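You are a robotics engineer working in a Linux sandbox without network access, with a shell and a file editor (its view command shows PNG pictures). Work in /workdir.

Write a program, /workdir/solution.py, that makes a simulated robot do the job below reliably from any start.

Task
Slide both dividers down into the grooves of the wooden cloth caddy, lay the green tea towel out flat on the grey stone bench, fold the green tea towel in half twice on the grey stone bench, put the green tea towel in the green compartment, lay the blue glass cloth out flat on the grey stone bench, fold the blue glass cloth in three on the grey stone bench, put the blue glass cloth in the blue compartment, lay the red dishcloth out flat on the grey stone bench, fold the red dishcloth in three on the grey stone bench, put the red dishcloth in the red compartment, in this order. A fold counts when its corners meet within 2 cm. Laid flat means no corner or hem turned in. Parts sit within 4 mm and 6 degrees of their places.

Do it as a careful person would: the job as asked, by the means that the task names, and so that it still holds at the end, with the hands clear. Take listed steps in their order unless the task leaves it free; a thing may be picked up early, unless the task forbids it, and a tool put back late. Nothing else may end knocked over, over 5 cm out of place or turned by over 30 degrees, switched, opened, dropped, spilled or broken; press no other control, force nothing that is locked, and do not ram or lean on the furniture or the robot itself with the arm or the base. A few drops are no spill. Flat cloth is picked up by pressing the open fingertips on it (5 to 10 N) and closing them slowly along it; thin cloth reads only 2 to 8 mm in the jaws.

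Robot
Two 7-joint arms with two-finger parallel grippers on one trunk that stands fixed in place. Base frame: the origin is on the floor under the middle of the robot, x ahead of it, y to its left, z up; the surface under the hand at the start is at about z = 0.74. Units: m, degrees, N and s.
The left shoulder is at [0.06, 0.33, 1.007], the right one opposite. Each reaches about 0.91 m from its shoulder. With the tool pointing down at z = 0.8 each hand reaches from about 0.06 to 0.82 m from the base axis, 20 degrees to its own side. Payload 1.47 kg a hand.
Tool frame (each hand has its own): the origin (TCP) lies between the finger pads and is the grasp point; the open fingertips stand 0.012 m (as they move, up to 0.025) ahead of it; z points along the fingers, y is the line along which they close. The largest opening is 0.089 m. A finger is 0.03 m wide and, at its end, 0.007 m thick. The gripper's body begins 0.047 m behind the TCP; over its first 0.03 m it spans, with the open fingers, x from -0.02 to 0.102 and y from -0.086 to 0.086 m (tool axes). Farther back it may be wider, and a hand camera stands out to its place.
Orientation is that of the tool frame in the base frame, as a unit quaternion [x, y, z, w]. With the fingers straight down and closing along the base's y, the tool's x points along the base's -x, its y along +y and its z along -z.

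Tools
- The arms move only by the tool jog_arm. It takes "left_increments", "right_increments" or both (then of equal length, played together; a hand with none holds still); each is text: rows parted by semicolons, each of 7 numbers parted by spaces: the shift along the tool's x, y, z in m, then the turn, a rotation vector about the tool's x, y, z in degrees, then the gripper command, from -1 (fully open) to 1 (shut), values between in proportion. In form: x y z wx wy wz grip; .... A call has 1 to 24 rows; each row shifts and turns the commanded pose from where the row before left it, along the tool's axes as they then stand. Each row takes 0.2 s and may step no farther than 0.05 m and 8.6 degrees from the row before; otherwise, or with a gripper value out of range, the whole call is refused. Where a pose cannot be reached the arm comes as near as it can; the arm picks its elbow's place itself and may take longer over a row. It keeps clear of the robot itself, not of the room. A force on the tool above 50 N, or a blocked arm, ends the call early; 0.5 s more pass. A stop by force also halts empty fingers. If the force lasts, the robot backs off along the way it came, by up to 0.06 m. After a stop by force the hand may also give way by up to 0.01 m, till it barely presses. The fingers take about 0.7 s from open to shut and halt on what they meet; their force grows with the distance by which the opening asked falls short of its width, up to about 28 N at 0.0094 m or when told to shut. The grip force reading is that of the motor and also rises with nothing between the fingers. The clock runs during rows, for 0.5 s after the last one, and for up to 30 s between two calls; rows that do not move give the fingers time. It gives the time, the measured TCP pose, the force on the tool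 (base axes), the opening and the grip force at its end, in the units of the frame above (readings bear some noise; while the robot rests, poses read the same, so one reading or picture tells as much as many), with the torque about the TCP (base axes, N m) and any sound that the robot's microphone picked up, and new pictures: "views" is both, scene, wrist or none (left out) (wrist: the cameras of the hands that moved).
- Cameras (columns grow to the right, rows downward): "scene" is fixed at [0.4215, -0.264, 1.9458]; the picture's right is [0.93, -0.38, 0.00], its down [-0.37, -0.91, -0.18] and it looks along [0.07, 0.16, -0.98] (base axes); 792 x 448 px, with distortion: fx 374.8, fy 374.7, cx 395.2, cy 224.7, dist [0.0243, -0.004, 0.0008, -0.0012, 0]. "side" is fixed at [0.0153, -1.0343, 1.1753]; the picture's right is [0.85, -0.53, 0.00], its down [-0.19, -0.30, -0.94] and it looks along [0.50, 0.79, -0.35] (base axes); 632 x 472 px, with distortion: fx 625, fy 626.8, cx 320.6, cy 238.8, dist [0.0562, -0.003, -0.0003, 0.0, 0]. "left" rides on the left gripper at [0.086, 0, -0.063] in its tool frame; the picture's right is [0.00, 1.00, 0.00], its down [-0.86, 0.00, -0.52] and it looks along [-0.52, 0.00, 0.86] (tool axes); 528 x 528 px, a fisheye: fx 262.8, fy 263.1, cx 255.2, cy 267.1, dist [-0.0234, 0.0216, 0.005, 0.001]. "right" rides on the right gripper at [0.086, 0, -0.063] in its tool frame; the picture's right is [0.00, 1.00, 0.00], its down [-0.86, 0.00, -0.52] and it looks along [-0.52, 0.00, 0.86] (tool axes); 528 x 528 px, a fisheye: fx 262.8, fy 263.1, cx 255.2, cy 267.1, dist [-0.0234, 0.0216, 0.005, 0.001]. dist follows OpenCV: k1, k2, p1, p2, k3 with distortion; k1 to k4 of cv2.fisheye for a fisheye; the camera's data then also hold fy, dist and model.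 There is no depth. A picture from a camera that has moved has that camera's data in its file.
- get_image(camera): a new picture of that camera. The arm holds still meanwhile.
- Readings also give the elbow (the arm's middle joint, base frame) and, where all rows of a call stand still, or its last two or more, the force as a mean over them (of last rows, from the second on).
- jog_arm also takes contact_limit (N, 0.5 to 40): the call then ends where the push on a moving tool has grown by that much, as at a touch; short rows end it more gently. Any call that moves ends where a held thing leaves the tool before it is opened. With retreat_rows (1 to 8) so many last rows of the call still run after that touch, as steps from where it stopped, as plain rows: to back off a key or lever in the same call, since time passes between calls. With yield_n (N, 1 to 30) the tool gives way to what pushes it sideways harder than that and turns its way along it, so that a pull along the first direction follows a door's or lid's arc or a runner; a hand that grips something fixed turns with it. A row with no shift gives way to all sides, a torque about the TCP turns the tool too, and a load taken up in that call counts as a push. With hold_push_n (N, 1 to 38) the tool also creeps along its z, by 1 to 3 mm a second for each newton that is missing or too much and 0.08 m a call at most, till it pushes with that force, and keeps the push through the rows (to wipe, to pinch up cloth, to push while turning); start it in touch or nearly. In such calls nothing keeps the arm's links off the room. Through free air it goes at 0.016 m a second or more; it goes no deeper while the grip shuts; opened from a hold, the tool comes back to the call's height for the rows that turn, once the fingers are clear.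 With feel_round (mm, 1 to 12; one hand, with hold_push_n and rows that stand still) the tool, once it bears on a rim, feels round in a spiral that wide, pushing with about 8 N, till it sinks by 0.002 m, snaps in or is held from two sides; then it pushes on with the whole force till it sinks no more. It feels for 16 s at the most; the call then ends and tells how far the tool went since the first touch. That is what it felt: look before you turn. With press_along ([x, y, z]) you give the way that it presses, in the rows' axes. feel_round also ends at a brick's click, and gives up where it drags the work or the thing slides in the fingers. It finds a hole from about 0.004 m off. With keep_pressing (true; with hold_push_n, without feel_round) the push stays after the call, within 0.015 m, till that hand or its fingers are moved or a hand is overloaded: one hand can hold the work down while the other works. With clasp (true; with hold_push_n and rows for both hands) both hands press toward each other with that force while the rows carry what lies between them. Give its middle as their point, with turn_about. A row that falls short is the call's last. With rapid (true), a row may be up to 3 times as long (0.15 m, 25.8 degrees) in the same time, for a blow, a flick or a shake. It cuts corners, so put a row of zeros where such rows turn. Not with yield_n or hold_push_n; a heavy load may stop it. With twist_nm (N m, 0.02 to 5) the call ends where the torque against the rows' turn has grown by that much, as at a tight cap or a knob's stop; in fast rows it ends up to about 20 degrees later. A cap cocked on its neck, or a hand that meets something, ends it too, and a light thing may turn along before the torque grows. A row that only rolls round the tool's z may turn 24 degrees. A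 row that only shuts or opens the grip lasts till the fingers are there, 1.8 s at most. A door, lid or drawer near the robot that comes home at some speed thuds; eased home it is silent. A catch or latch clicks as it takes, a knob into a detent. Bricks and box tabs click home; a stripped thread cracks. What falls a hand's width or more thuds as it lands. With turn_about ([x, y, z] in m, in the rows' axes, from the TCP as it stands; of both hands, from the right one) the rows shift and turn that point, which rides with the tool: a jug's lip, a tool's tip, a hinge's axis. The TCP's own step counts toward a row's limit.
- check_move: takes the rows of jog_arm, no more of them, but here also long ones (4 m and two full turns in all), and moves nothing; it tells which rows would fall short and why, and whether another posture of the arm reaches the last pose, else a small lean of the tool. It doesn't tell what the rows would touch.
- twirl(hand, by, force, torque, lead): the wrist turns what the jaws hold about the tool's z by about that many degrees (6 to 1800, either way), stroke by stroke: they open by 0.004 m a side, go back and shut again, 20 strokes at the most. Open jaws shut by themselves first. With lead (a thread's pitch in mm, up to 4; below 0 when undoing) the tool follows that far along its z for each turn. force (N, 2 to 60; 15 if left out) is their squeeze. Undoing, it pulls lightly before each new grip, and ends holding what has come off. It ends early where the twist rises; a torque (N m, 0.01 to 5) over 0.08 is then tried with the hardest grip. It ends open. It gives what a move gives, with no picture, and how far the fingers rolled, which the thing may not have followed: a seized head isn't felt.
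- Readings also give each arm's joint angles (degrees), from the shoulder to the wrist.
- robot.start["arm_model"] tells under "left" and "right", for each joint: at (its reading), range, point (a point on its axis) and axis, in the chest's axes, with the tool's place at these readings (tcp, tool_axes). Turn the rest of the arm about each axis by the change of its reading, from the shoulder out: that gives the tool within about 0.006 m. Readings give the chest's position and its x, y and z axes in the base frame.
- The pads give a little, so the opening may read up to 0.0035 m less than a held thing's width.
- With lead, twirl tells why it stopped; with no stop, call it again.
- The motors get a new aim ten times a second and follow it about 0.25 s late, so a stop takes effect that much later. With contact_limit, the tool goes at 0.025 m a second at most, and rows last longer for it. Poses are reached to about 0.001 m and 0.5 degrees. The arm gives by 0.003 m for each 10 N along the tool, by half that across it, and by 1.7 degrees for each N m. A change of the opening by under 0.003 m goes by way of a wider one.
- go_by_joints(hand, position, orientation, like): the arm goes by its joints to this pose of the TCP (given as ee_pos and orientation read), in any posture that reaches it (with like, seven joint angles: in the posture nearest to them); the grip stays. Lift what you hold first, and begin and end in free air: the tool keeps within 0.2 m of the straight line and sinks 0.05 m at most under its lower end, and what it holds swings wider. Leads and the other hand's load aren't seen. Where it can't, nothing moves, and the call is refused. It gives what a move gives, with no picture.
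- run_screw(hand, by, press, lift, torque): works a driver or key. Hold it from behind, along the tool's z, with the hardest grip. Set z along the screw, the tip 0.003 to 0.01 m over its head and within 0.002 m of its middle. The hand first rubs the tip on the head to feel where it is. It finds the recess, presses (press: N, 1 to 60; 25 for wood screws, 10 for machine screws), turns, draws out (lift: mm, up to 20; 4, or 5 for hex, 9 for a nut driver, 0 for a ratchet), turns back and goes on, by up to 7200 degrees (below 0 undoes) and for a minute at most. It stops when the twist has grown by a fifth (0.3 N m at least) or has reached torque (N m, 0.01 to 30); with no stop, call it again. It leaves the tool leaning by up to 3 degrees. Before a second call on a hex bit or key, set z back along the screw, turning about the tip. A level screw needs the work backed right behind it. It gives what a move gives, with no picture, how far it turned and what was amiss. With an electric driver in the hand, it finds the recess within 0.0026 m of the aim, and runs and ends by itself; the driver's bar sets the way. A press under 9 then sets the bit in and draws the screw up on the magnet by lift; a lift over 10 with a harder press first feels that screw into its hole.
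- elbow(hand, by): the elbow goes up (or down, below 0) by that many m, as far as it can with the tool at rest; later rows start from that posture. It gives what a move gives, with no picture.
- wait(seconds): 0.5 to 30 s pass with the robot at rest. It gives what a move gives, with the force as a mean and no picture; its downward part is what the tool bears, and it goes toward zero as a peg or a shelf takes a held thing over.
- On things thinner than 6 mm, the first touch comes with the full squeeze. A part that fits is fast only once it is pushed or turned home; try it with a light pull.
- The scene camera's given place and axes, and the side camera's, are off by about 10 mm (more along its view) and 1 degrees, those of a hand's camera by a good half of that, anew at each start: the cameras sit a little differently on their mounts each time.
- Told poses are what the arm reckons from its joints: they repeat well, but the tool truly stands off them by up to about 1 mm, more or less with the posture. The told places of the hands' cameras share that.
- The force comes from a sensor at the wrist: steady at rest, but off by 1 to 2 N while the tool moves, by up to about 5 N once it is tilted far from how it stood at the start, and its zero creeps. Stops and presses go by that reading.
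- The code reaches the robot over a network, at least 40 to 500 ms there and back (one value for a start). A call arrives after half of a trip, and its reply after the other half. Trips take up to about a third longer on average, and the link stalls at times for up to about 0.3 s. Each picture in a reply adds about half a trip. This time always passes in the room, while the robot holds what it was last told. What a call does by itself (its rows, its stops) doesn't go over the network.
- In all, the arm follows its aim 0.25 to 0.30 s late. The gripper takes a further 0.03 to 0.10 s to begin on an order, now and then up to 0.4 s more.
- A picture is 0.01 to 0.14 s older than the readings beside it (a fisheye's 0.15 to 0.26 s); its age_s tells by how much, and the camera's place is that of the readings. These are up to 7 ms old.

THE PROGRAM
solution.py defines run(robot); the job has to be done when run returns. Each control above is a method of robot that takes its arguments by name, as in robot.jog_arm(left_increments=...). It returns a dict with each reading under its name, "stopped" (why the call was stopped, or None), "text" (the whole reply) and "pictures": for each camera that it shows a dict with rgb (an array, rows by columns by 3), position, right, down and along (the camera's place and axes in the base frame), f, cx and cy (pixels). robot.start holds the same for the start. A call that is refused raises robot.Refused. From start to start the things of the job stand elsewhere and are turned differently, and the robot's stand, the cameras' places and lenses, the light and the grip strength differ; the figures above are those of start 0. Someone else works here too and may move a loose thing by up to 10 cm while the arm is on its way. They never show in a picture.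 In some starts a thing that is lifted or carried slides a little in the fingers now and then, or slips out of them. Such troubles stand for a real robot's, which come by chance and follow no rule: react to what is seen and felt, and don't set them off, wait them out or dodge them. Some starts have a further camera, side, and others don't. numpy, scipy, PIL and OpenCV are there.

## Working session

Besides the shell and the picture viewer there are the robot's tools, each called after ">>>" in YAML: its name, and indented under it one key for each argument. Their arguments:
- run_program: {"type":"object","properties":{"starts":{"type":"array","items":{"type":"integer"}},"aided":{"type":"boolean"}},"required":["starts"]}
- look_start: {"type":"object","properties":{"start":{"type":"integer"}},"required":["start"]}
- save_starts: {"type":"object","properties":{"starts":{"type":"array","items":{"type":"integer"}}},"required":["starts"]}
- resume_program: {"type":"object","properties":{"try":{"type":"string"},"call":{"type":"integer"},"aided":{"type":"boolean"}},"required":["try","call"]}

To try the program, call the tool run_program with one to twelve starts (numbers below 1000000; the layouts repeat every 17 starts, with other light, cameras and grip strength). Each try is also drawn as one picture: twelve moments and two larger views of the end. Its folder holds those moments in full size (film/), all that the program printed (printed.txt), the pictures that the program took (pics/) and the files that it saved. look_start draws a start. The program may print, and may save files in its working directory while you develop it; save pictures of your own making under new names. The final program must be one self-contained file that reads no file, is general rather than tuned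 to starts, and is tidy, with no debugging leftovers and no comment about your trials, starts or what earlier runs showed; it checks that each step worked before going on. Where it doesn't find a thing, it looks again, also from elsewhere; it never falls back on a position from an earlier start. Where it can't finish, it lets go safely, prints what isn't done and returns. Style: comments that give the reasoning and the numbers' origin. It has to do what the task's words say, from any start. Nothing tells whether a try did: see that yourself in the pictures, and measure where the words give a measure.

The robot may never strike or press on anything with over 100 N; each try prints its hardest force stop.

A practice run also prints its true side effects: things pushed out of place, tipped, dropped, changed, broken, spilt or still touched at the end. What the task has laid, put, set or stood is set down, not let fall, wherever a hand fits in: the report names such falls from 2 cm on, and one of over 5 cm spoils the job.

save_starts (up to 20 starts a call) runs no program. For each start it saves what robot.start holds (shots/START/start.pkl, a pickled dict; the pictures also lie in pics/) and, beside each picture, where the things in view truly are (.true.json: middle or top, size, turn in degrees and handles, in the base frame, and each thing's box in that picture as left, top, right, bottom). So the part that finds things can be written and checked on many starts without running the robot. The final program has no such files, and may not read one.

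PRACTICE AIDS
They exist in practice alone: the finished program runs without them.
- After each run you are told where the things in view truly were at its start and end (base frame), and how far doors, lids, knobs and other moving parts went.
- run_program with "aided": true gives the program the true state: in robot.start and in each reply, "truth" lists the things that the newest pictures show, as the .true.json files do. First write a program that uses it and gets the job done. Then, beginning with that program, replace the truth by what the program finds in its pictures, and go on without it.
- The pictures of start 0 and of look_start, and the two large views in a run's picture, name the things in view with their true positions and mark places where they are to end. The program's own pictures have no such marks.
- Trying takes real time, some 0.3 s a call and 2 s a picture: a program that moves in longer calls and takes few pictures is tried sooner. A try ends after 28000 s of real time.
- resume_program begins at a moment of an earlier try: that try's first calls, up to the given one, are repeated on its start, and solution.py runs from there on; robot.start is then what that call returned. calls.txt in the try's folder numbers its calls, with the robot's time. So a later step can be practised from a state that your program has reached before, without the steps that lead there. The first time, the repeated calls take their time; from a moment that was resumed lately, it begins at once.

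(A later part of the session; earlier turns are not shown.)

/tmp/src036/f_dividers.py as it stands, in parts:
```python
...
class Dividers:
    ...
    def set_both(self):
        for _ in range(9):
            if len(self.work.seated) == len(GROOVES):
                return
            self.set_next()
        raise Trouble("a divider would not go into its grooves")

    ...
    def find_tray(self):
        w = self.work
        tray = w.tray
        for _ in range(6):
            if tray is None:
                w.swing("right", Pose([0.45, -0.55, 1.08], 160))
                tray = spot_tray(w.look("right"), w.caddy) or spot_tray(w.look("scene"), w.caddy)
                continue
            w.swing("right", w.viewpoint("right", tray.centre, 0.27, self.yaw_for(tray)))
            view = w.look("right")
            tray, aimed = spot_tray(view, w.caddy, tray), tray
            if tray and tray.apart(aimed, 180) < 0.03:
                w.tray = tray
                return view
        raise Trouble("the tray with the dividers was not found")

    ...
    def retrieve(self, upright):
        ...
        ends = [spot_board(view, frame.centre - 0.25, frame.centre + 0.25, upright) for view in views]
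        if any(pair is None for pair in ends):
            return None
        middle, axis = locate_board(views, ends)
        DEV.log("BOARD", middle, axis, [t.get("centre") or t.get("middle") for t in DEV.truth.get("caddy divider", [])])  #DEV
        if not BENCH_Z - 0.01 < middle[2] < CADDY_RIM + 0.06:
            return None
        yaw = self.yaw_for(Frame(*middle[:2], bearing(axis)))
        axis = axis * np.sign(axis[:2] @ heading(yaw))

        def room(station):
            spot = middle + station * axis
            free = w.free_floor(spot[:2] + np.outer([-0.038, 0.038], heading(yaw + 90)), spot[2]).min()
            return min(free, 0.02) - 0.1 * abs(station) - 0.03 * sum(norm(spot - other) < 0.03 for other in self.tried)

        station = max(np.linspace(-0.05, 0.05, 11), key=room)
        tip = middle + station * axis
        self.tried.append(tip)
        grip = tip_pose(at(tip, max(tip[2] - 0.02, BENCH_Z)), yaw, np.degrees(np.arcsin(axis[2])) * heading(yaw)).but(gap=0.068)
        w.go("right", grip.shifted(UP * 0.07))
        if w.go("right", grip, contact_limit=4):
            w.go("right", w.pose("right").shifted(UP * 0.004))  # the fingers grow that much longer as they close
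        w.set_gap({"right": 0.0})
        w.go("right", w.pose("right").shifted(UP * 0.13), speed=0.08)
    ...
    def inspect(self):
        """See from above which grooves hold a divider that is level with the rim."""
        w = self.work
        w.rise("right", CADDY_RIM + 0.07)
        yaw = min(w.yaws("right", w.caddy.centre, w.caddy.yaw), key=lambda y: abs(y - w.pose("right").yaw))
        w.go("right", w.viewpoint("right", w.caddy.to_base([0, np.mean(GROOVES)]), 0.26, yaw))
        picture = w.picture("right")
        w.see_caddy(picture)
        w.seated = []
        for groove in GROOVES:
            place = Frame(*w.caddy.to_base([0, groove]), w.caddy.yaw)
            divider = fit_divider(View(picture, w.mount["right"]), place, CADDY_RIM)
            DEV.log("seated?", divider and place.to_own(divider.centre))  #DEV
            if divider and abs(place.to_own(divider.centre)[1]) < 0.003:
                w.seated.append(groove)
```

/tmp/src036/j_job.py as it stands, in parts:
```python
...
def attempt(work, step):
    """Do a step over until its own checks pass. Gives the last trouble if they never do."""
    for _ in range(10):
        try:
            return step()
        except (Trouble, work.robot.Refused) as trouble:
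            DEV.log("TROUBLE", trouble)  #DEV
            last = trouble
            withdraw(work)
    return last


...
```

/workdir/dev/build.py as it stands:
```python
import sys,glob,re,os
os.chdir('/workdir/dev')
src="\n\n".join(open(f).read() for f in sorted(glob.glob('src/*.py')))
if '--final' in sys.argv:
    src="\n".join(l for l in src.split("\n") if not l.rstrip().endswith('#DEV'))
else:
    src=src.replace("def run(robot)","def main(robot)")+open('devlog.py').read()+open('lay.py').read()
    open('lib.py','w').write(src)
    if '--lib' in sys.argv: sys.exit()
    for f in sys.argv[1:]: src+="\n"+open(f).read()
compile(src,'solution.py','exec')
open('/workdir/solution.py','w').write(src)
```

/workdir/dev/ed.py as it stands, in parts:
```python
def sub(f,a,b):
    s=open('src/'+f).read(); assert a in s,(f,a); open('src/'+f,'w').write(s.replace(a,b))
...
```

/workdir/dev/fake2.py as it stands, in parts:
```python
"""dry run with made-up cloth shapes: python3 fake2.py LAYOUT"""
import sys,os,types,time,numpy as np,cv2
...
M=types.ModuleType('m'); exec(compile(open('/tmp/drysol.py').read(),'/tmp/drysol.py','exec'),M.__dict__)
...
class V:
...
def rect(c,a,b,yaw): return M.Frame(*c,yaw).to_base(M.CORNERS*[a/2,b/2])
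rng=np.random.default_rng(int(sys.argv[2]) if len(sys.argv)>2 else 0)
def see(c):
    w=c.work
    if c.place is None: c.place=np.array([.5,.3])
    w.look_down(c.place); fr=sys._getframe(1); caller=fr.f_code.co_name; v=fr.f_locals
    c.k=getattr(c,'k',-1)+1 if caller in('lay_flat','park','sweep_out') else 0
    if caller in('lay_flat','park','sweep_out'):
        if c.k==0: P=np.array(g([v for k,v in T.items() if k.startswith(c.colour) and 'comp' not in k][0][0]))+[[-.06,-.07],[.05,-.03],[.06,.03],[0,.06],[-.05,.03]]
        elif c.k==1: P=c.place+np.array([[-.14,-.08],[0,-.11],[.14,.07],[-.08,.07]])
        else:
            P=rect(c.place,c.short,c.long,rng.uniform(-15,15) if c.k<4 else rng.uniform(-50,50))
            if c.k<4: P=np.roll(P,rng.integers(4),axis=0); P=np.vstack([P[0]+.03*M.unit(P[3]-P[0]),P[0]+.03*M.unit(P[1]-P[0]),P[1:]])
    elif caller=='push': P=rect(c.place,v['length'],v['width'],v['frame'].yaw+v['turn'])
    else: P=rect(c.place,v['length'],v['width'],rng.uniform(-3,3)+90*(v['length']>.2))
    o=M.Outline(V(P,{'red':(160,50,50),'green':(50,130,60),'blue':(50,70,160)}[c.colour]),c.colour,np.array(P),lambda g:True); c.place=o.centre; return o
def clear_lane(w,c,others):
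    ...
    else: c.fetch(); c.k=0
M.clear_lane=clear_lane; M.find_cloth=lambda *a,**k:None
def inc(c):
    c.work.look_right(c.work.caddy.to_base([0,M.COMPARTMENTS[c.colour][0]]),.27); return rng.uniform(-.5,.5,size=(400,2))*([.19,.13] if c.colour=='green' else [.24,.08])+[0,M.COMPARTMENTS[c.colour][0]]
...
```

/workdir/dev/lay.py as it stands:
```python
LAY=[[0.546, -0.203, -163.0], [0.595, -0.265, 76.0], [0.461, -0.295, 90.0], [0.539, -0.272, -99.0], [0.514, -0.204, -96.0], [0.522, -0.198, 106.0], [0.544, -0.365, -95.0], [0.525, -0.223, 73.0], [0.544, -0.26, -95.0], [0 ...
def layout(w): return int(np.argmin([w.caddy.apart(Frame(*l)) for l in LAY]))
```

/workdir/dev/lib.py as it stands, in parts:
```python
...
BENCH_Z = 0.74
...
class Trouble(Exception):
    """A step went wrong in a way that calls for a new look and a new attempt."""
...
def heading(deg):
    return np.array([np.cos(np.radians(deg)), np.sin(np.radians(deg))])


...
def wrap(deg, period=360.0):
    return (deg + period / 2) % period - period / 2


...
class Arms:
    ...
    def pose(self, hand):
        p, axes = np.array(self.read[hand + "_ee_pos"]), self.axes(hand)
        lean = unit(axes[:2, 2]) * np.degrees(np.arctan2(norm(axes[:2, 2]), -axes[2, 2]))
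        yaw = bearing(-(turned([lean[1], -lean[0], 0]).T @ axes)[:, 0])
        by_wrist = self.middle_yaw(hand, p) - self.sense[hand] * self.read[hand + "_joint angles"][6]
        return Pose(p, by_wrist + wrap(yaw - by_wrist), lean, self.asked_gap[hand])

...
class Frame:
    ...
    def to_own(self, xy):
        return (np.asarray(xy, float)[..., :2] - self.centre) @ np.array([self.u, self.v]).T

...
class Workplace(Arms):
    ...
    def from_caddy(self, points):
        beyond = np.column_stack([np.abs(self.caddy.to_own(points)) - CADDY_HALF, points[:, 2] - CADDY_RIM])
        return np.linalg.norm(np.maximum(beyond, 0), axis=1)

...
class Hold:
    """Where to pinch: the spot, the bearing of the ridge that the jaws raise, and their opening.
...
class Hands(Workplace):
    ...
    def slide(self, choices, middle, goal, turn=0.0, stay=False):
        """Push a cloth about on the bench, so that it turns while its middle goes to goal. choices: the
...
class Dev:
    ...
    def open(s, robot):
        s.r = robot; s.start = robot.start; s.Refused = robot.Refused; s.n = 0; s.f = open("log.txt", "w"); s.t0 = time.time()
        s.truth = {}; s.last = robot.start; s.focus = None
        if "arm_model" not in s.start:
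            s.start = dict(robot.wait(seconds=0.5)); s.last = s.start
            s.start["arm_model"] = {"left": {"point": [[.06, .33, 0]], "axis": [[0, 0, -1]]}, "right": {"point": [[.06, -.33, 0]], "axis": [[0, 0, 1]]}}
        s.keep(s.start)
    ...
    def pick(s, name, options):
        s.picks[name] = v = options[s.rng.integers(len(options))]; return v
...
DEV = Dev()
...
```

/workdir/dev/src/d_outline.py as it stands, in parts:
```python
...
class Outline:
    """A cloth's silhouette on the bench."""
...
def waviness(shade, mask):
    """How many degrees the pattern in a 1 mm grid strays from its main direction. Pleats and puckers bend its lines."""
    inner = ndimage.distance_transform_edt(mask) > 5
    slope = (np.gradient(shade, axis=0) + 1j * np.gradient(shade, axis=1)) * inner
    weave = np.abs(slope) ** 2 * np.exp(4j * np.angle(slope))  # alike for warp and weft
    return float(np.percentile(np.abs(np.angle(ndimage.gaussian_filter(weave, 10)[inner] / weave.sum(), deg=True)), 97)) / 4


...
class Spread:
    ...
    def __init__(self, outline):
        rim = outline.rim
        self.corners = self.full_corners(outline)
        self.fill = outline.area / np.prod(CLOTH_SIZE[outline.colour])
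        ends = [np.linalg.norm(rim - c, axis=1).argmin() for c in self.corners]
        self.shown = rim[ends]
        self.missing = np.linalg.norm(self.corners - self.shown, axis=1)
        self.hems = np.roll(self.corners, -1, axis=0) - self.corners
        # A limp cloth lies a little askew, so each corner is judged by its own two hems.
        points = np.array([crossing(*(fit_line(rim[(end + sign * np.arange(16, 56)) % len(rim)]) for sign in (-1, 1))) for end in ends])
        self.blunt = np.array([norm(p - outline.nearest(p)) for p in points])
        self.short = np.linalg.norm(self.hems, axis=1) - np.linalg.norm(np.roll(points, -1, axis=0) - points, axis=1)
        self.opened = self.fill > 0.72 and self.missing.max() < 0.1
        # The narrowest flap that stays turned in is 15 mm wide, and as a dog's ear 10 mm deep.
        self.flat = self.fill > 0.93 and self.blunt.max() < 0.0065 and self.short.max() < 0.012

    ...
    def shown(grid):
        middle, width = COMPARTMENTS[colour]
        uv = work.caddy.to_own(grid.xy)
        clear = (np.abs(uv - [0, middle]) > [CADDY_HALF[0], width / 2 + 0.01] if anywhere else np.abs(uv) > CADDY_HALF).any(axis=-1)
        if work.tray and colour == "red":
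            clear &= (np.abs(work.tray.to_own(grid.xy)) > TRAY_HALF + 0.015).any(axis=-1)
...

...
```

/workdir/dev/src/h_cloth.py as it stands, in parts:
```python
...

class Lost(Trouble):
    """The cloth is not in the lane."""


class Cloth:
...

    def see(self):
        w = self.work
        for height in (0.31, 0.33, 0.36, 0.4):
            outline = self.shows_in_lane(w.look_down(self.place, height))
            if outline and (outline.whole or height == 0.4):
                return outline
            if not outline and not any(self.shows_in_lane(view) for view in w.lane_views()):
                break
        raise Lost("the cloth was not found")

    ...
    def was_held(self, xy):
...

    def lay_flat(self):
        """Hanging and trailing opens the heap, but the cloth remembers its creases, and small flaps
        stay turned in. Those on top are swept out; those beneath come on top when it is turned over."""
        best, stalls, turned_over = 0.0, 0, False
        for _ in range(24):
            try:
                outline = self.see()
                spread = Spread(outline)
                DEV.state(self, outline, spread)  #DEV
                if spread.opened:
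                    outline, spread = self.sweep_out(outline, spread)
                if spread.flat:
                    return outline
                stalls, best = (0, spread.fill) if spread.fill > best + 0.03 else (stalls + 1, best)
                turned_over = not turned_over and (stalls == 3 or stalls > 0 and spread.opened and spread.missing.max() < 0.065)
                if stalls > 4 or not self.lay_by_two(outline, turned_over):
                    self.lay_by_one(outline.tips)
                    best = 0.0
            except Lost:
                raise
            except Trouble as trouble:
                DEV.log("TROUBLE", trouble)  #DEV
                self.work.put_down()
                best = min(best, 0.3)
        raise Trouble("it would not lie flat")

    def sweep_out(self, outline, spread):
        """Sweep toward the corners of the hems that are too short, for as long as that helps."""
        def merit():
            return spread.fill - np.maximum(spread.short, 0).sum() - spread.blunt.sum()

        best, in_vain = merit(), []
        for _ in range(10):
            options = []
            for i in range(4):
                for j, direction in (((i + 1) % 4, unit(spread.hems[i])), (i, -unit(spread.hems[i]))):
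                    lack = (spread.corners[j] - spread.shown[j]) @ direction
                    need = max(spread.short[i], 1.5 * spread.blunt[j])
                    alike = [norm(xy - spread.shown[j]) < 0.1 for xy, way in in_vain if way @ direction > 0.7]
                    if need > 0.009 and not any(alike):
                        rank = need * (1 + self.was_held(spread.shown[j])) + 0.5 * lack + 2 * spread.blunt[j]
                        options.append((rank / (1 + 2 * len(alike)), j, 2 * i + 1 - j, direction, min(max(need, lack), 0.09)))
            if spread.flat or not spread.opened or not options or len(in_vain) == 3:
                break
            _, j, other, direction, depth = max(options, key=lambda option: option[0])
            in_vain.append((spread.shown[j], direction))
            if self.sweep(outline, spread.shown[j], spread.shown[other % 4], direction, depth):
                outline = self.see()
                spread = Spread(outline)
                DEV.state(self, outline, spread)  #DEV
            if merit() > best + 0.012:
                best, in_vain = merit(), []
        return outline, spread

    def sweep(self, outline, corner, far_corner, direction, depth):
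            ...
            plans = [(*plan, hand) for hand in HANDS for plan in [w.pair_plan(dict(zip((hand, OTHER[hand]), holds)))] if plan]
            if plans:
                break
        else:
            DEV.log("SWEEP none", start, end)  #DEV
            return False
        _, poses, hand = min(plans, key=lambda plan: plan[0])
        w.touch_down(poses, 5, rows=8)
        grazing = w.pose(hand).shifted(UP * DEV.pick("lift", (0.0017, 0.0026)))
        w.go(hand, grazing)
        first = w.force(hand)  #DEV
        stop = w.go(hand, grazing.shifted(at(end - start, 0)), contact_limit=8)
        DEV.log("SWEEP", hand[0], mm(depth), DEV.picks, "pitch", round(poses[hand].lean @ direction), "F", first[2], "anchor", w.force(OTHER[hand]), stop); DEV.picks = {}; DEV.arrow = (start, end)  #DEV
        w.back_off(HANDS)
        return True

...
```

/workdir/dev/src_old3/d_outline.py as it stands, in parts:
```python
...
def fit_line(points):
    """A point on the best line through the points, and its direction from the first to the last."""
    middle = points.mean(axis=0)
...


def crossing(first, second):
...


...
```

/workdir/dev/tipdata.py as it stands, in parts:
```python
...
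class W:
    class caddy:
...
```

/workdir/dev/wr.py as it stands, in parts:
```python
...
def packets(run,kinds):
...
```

View /tmp/m.png

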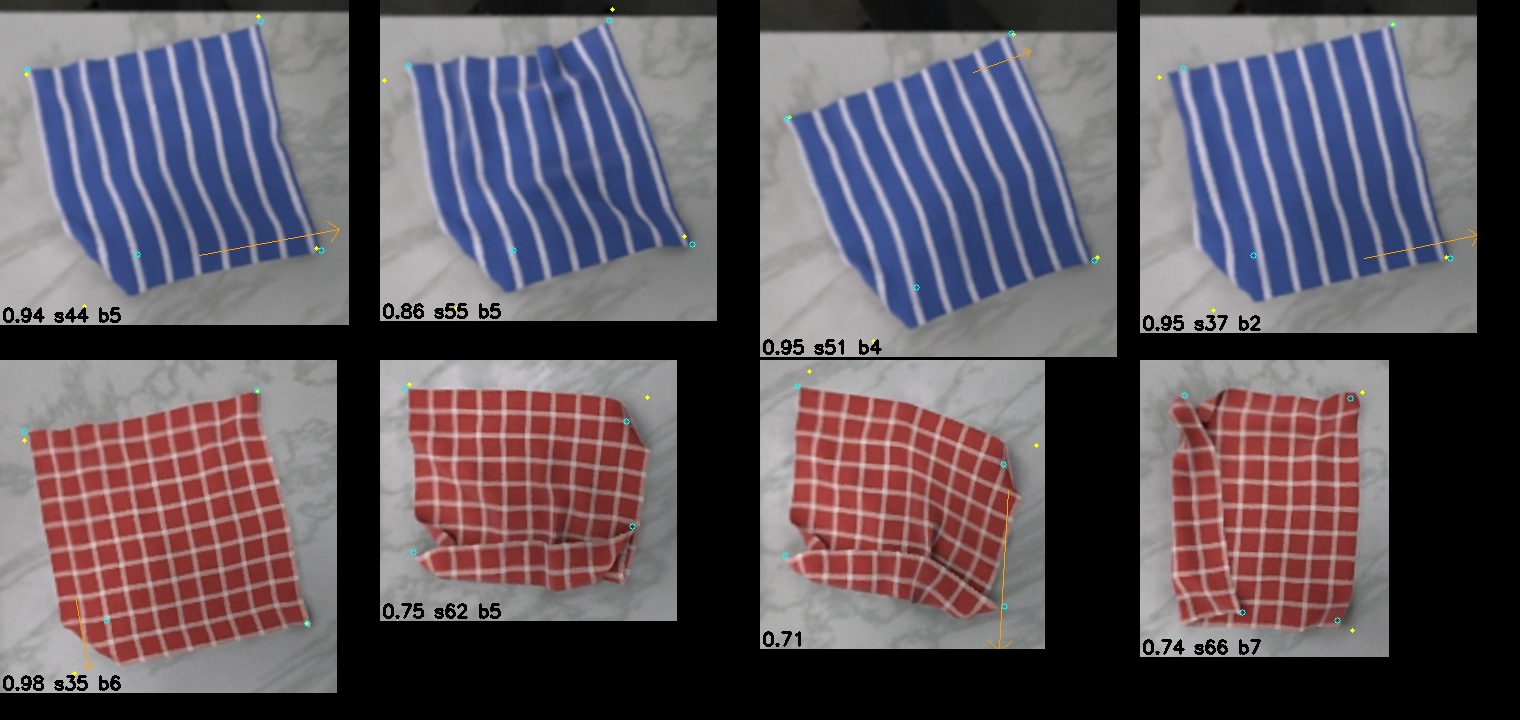

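```bash
cd /workdir/dev; python3 - <<'E'
from ed import sub,cut
sub('d_outline.py','''        points = np.array([crossing(*(fit_line(rim[(end + sign * np.arange(16, 56)) % len(rim)]) for sign in (-1, 1))) for end in ends])
''','''        edges = [[fit_line(rim[(end + sign * np.arange(16, 56)) % len(rim)]) for sign in (-1, 1)] for end in ends]
        points = np.array([crossing(*pair) for pair in edges])
        self.angles = np.array([np.degrees(np.arccos(np.clip(a @ b, -1, 1))) for (_, a), (_, b) in edges])
''')
sub('d_outline.py','self.blunt.max() < 0.0065','self.blunt.max() < 0.0078')
sub('h_cloth.py','''                    if need > 0.009 and not any(alike):
''','''                    other = (2 * i + 1 - j) % 4
                    # A crease across the hem's other corner explains why it is short.
                    blameless = spread.angles[other] > 115 and spread.angles[j] < 100 and spread.short[i - 2] < 0.012 and spread.blunt[j] < 0.006
                    if need > 0.009 and not any(alike) and (self.was_held(spread.shown[j]) or not blameless):
''')
sub('h_cloth.py','''j, 2 * i + 1 - j, direction''','''j, other, direction''')
sub('h_cloth.py','spread.shown[other % 4]','spread.shown[other]')
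sub('h_cloth.py','''UP * DEV.pick("lift", (0.0017, 0.0026))''','''UP * 0.002''')
sub('h_cloth.py','''        for _ in range(24):
            try:
                outline = self.see()''','''        for cycle in range(24):
            try:
                outline = self.see()''')
sub('h_cloth.py','''                if spread.flat:
                    return outline
''','''                # One that is flat from the outset could not be folded where it lay.
                if spread.flat and cycle > 0:
                    return outline
''')
sub('h_cloth.py','''stalls > 0 and spread.opened and spread.missing.max() < 0.065)''','''stalls > 0 and spread.fill > 0.88)''')
sub('h_cloth.py','''                best = min(best, 0.3)
''','''                turned_over = False
''')
sub('h_cloth.py','''    def see(self):
        w = self.work
''','''    def see(self):
        w = self.work
        if w.read["time_s"] > TIME_LIMIT:
            raise TimeoutError("it takes too long")
''')
sub('h_cloth.py','''class Lost(Trouble):''','''TIME_LIMIT = 9000  # s on the robot's clock; five times what the job takes when little has to be done over


class Lost(Trouble):''')
sub('j_job.py','''            return step()
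''','''            return step()
        except TimeoutError as trouble:
            return trouble
''')
sub('f_dividers.py','''            if divider and abs(place.to_own(divider.centre)[1]) < 0.003:
''','''            if divider and (np.abs(place.to_own(divider.centre)) < [0.005, 0.003]).all() and abs(wrap(divider.yaw - place.yaw, 180)) < 1.2:
''')
sub('f_dividers.py','''divider and place.to_own(divider.centre))  #DEV''','''divider and (place.to_own(divider.centre), round(wrap(divider.yaw - place.yaw, 180), 2)))  #DEV''')
sub('f_dividers.py','''        axis = axis * np.sign(axis[:2] @ heading(yaw))

''','''        axis = axis * np.sign(axis[:2] @ heading(yaw))
        if middle[2] < BENCH_Z + 0.015 and w.from_caddy(middle[None])[0] < 0.042:
            # It lies flat beside the caddy's wall, with no room for a finger between them.
            away = heading(yaw + 90) * np.sign(heading(yaw + 90) @ (middle[:2] - w.caddy.centre))
            w.slide([{"right": Hold(middle[:2] + 0.01 * away, yaw + 90, 0.06, 0)}], middle[:2], middle[:2] + 0.03 * away)
            raise Trouble("the divider had to be drawn clear")

''')
sub('f_dividers.py','''        for _ in range(9):
            if len(self.work.seated)''','''        for _ in range(6):
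            if len(self.work.seated)''')
s=open('fake2.py').read()
s=s.replace("M.find_cloth=lambda *a,**k:None","""
def fc(v,col,w,anywhere=False):
    if anywhere: return None
    P=rect([w.front+.18,w.pose('right').p[1]],.36,.135,0); return M.Outline(V(P,(50,130,60)),col,np.array(P),lambda g:True)
M.find_cloth=fc; M.waviness=lambda *a:5.""").replace("M.clear_lane=clear_lane; \n","M.clear_lane=clear_lane\n").replace("v['frame'].yaw+v['turn']","v['frame'].yaw+v['part']*v['turn']").replace("rng.uniform(-50,50))","rng.uniform(-90,90))").replace("    elif caller=='push'","    elif caller=='square_up': P=rect(c.place,c.short,c.long,3)\n    elif caller=='push'").replace("    o=M.Outline(V(P,{","    if len(P)==4 and np.ptp(P,axis=0).min()>.2 and caller!='square_up': P=P+np.outer(P[:,0]-P[:,0].mean(),[0,rng.choice([-.05,.05])])\n    o=M.Outline(V(P,{")
open('fake2.py','w').write(s)
E
grep -h "seated?" ../runs/036_start*/log.txt | grep -v None | awk '{gsub(/[\[\]]/," "); printf "%d/%d ", $2*1000, $3*1000}' | cut -c1-600; echo; python3 build.py --lib; cat > wr3.py <<'E'
from wr import *
for k in sys.argv[2:]:
    R=[]
    for s,n,col,kind,miss,z,v,T,S,_ in packets(sys.argv[1],k):
        o=Outline(v,col,np.array(T['corners'])[:,:2],lambda g:True); R.append((round(waviness(o.dye,o.mask),1),s+col[0]))
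    print(' '.join(f'{b}:{a}' for a,b in sorted(R)))
E
python3 wr3.py 036 fold2 fold3 fold1; time ./dry.sh 0 2 6 13 11 15 2>&1 | tail -30; grep -c UNSKEW /tmp/fk{0,2,6,13,11,15}/log.txt
```

```text
0/0 32/9 0/0 31/9 1/0 -1/1 0/1 1/1 1/1 1/0 -49/9 1/0 1/1 2/0 -50/9 2/0 0/1 -1/0 -36/11 -2/0 -1/0 14/2 32/9 -34/9 0/2 37/10 -2/0 -2/1 2/1 2/1 2/1 2/1 2/1 2/1 1/1 2/1 2/1 1/1 2/1 2/1 2/1 2/1 2/1 2/1 2/1 2/1 1/1 2/1 2/1 2/1 2/1 1/1 2/1 2/1 2/1 2/1 2/1 2/1 2/1 2/1 1/1 2/1 1/1 2/1 2/1 -2/1 2/1 2/1 2/1 2/1 2/1 2/1 2/1 1/1 1/1 2/1 2/1 1/1 2/1 2/1 2/1 1/1 2/1 2/1 2/1 2/1 2/1 2/1 2/1 2/1 2/1 1/1 2/1 2/1 1/1 2/1 2/1 1/1 1/1 1/1 2/1 2/1 -29/1 2/1 2/1 2/1 2/1 2/1 2/1 1/1 -3/1 2/1 2/1 28/-8 1/1 0/1 -1/1 -1/0 29/9 -2/0 26/9 -2/1 -2/2 0/0 35/9 0/0 -2/0 -1/0 -28/10 0/0 -2/0 0/0 30/9 0/0 -1/0 -1/0 45/9 0/0 44/

100r:5.7 102b:6.3 99b:7.2 103r:7.4 104b:7.5 97b:9.0 95b:9.2 99r:9.8 100b:12.2 96r:12.5 95r:13.0 96b:13.3 104r:14.3 103b:15.7 102r:18.5 102r:28.6 97r:29.3
95g:5.9 94g:6.8 97g:7.5 99g:7.7 104g:8.0 102g:10.2 96g:10.3 103g:11.0 100g:11.8
99g:4.2 104g:4.6 103g:5.5 95g:5.5 100g:6.1 97g:6.4 96g:7.3 94g:7.8 102g:10.8
== 0 stowed 3
== 2 stowed 3
== 6 stowed 3
== 13 stowed 3
== 11 stowed 3
== 15 stowed 3
/tmp/fk0/log.txt:3
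/tmp/fk2/log.txt:3
/tmp/fk6/log.txt:3
/tmp/fk13/log.txt:3
/tmp/fk11/log.txt:3
/tmp/fk15/log.txt:3
real	1m18.738s
user	2m26.068s
sys	0m1.162s
```

```bash
cd /workdir/dev; python3 build.py
```

```text
(no output)
```

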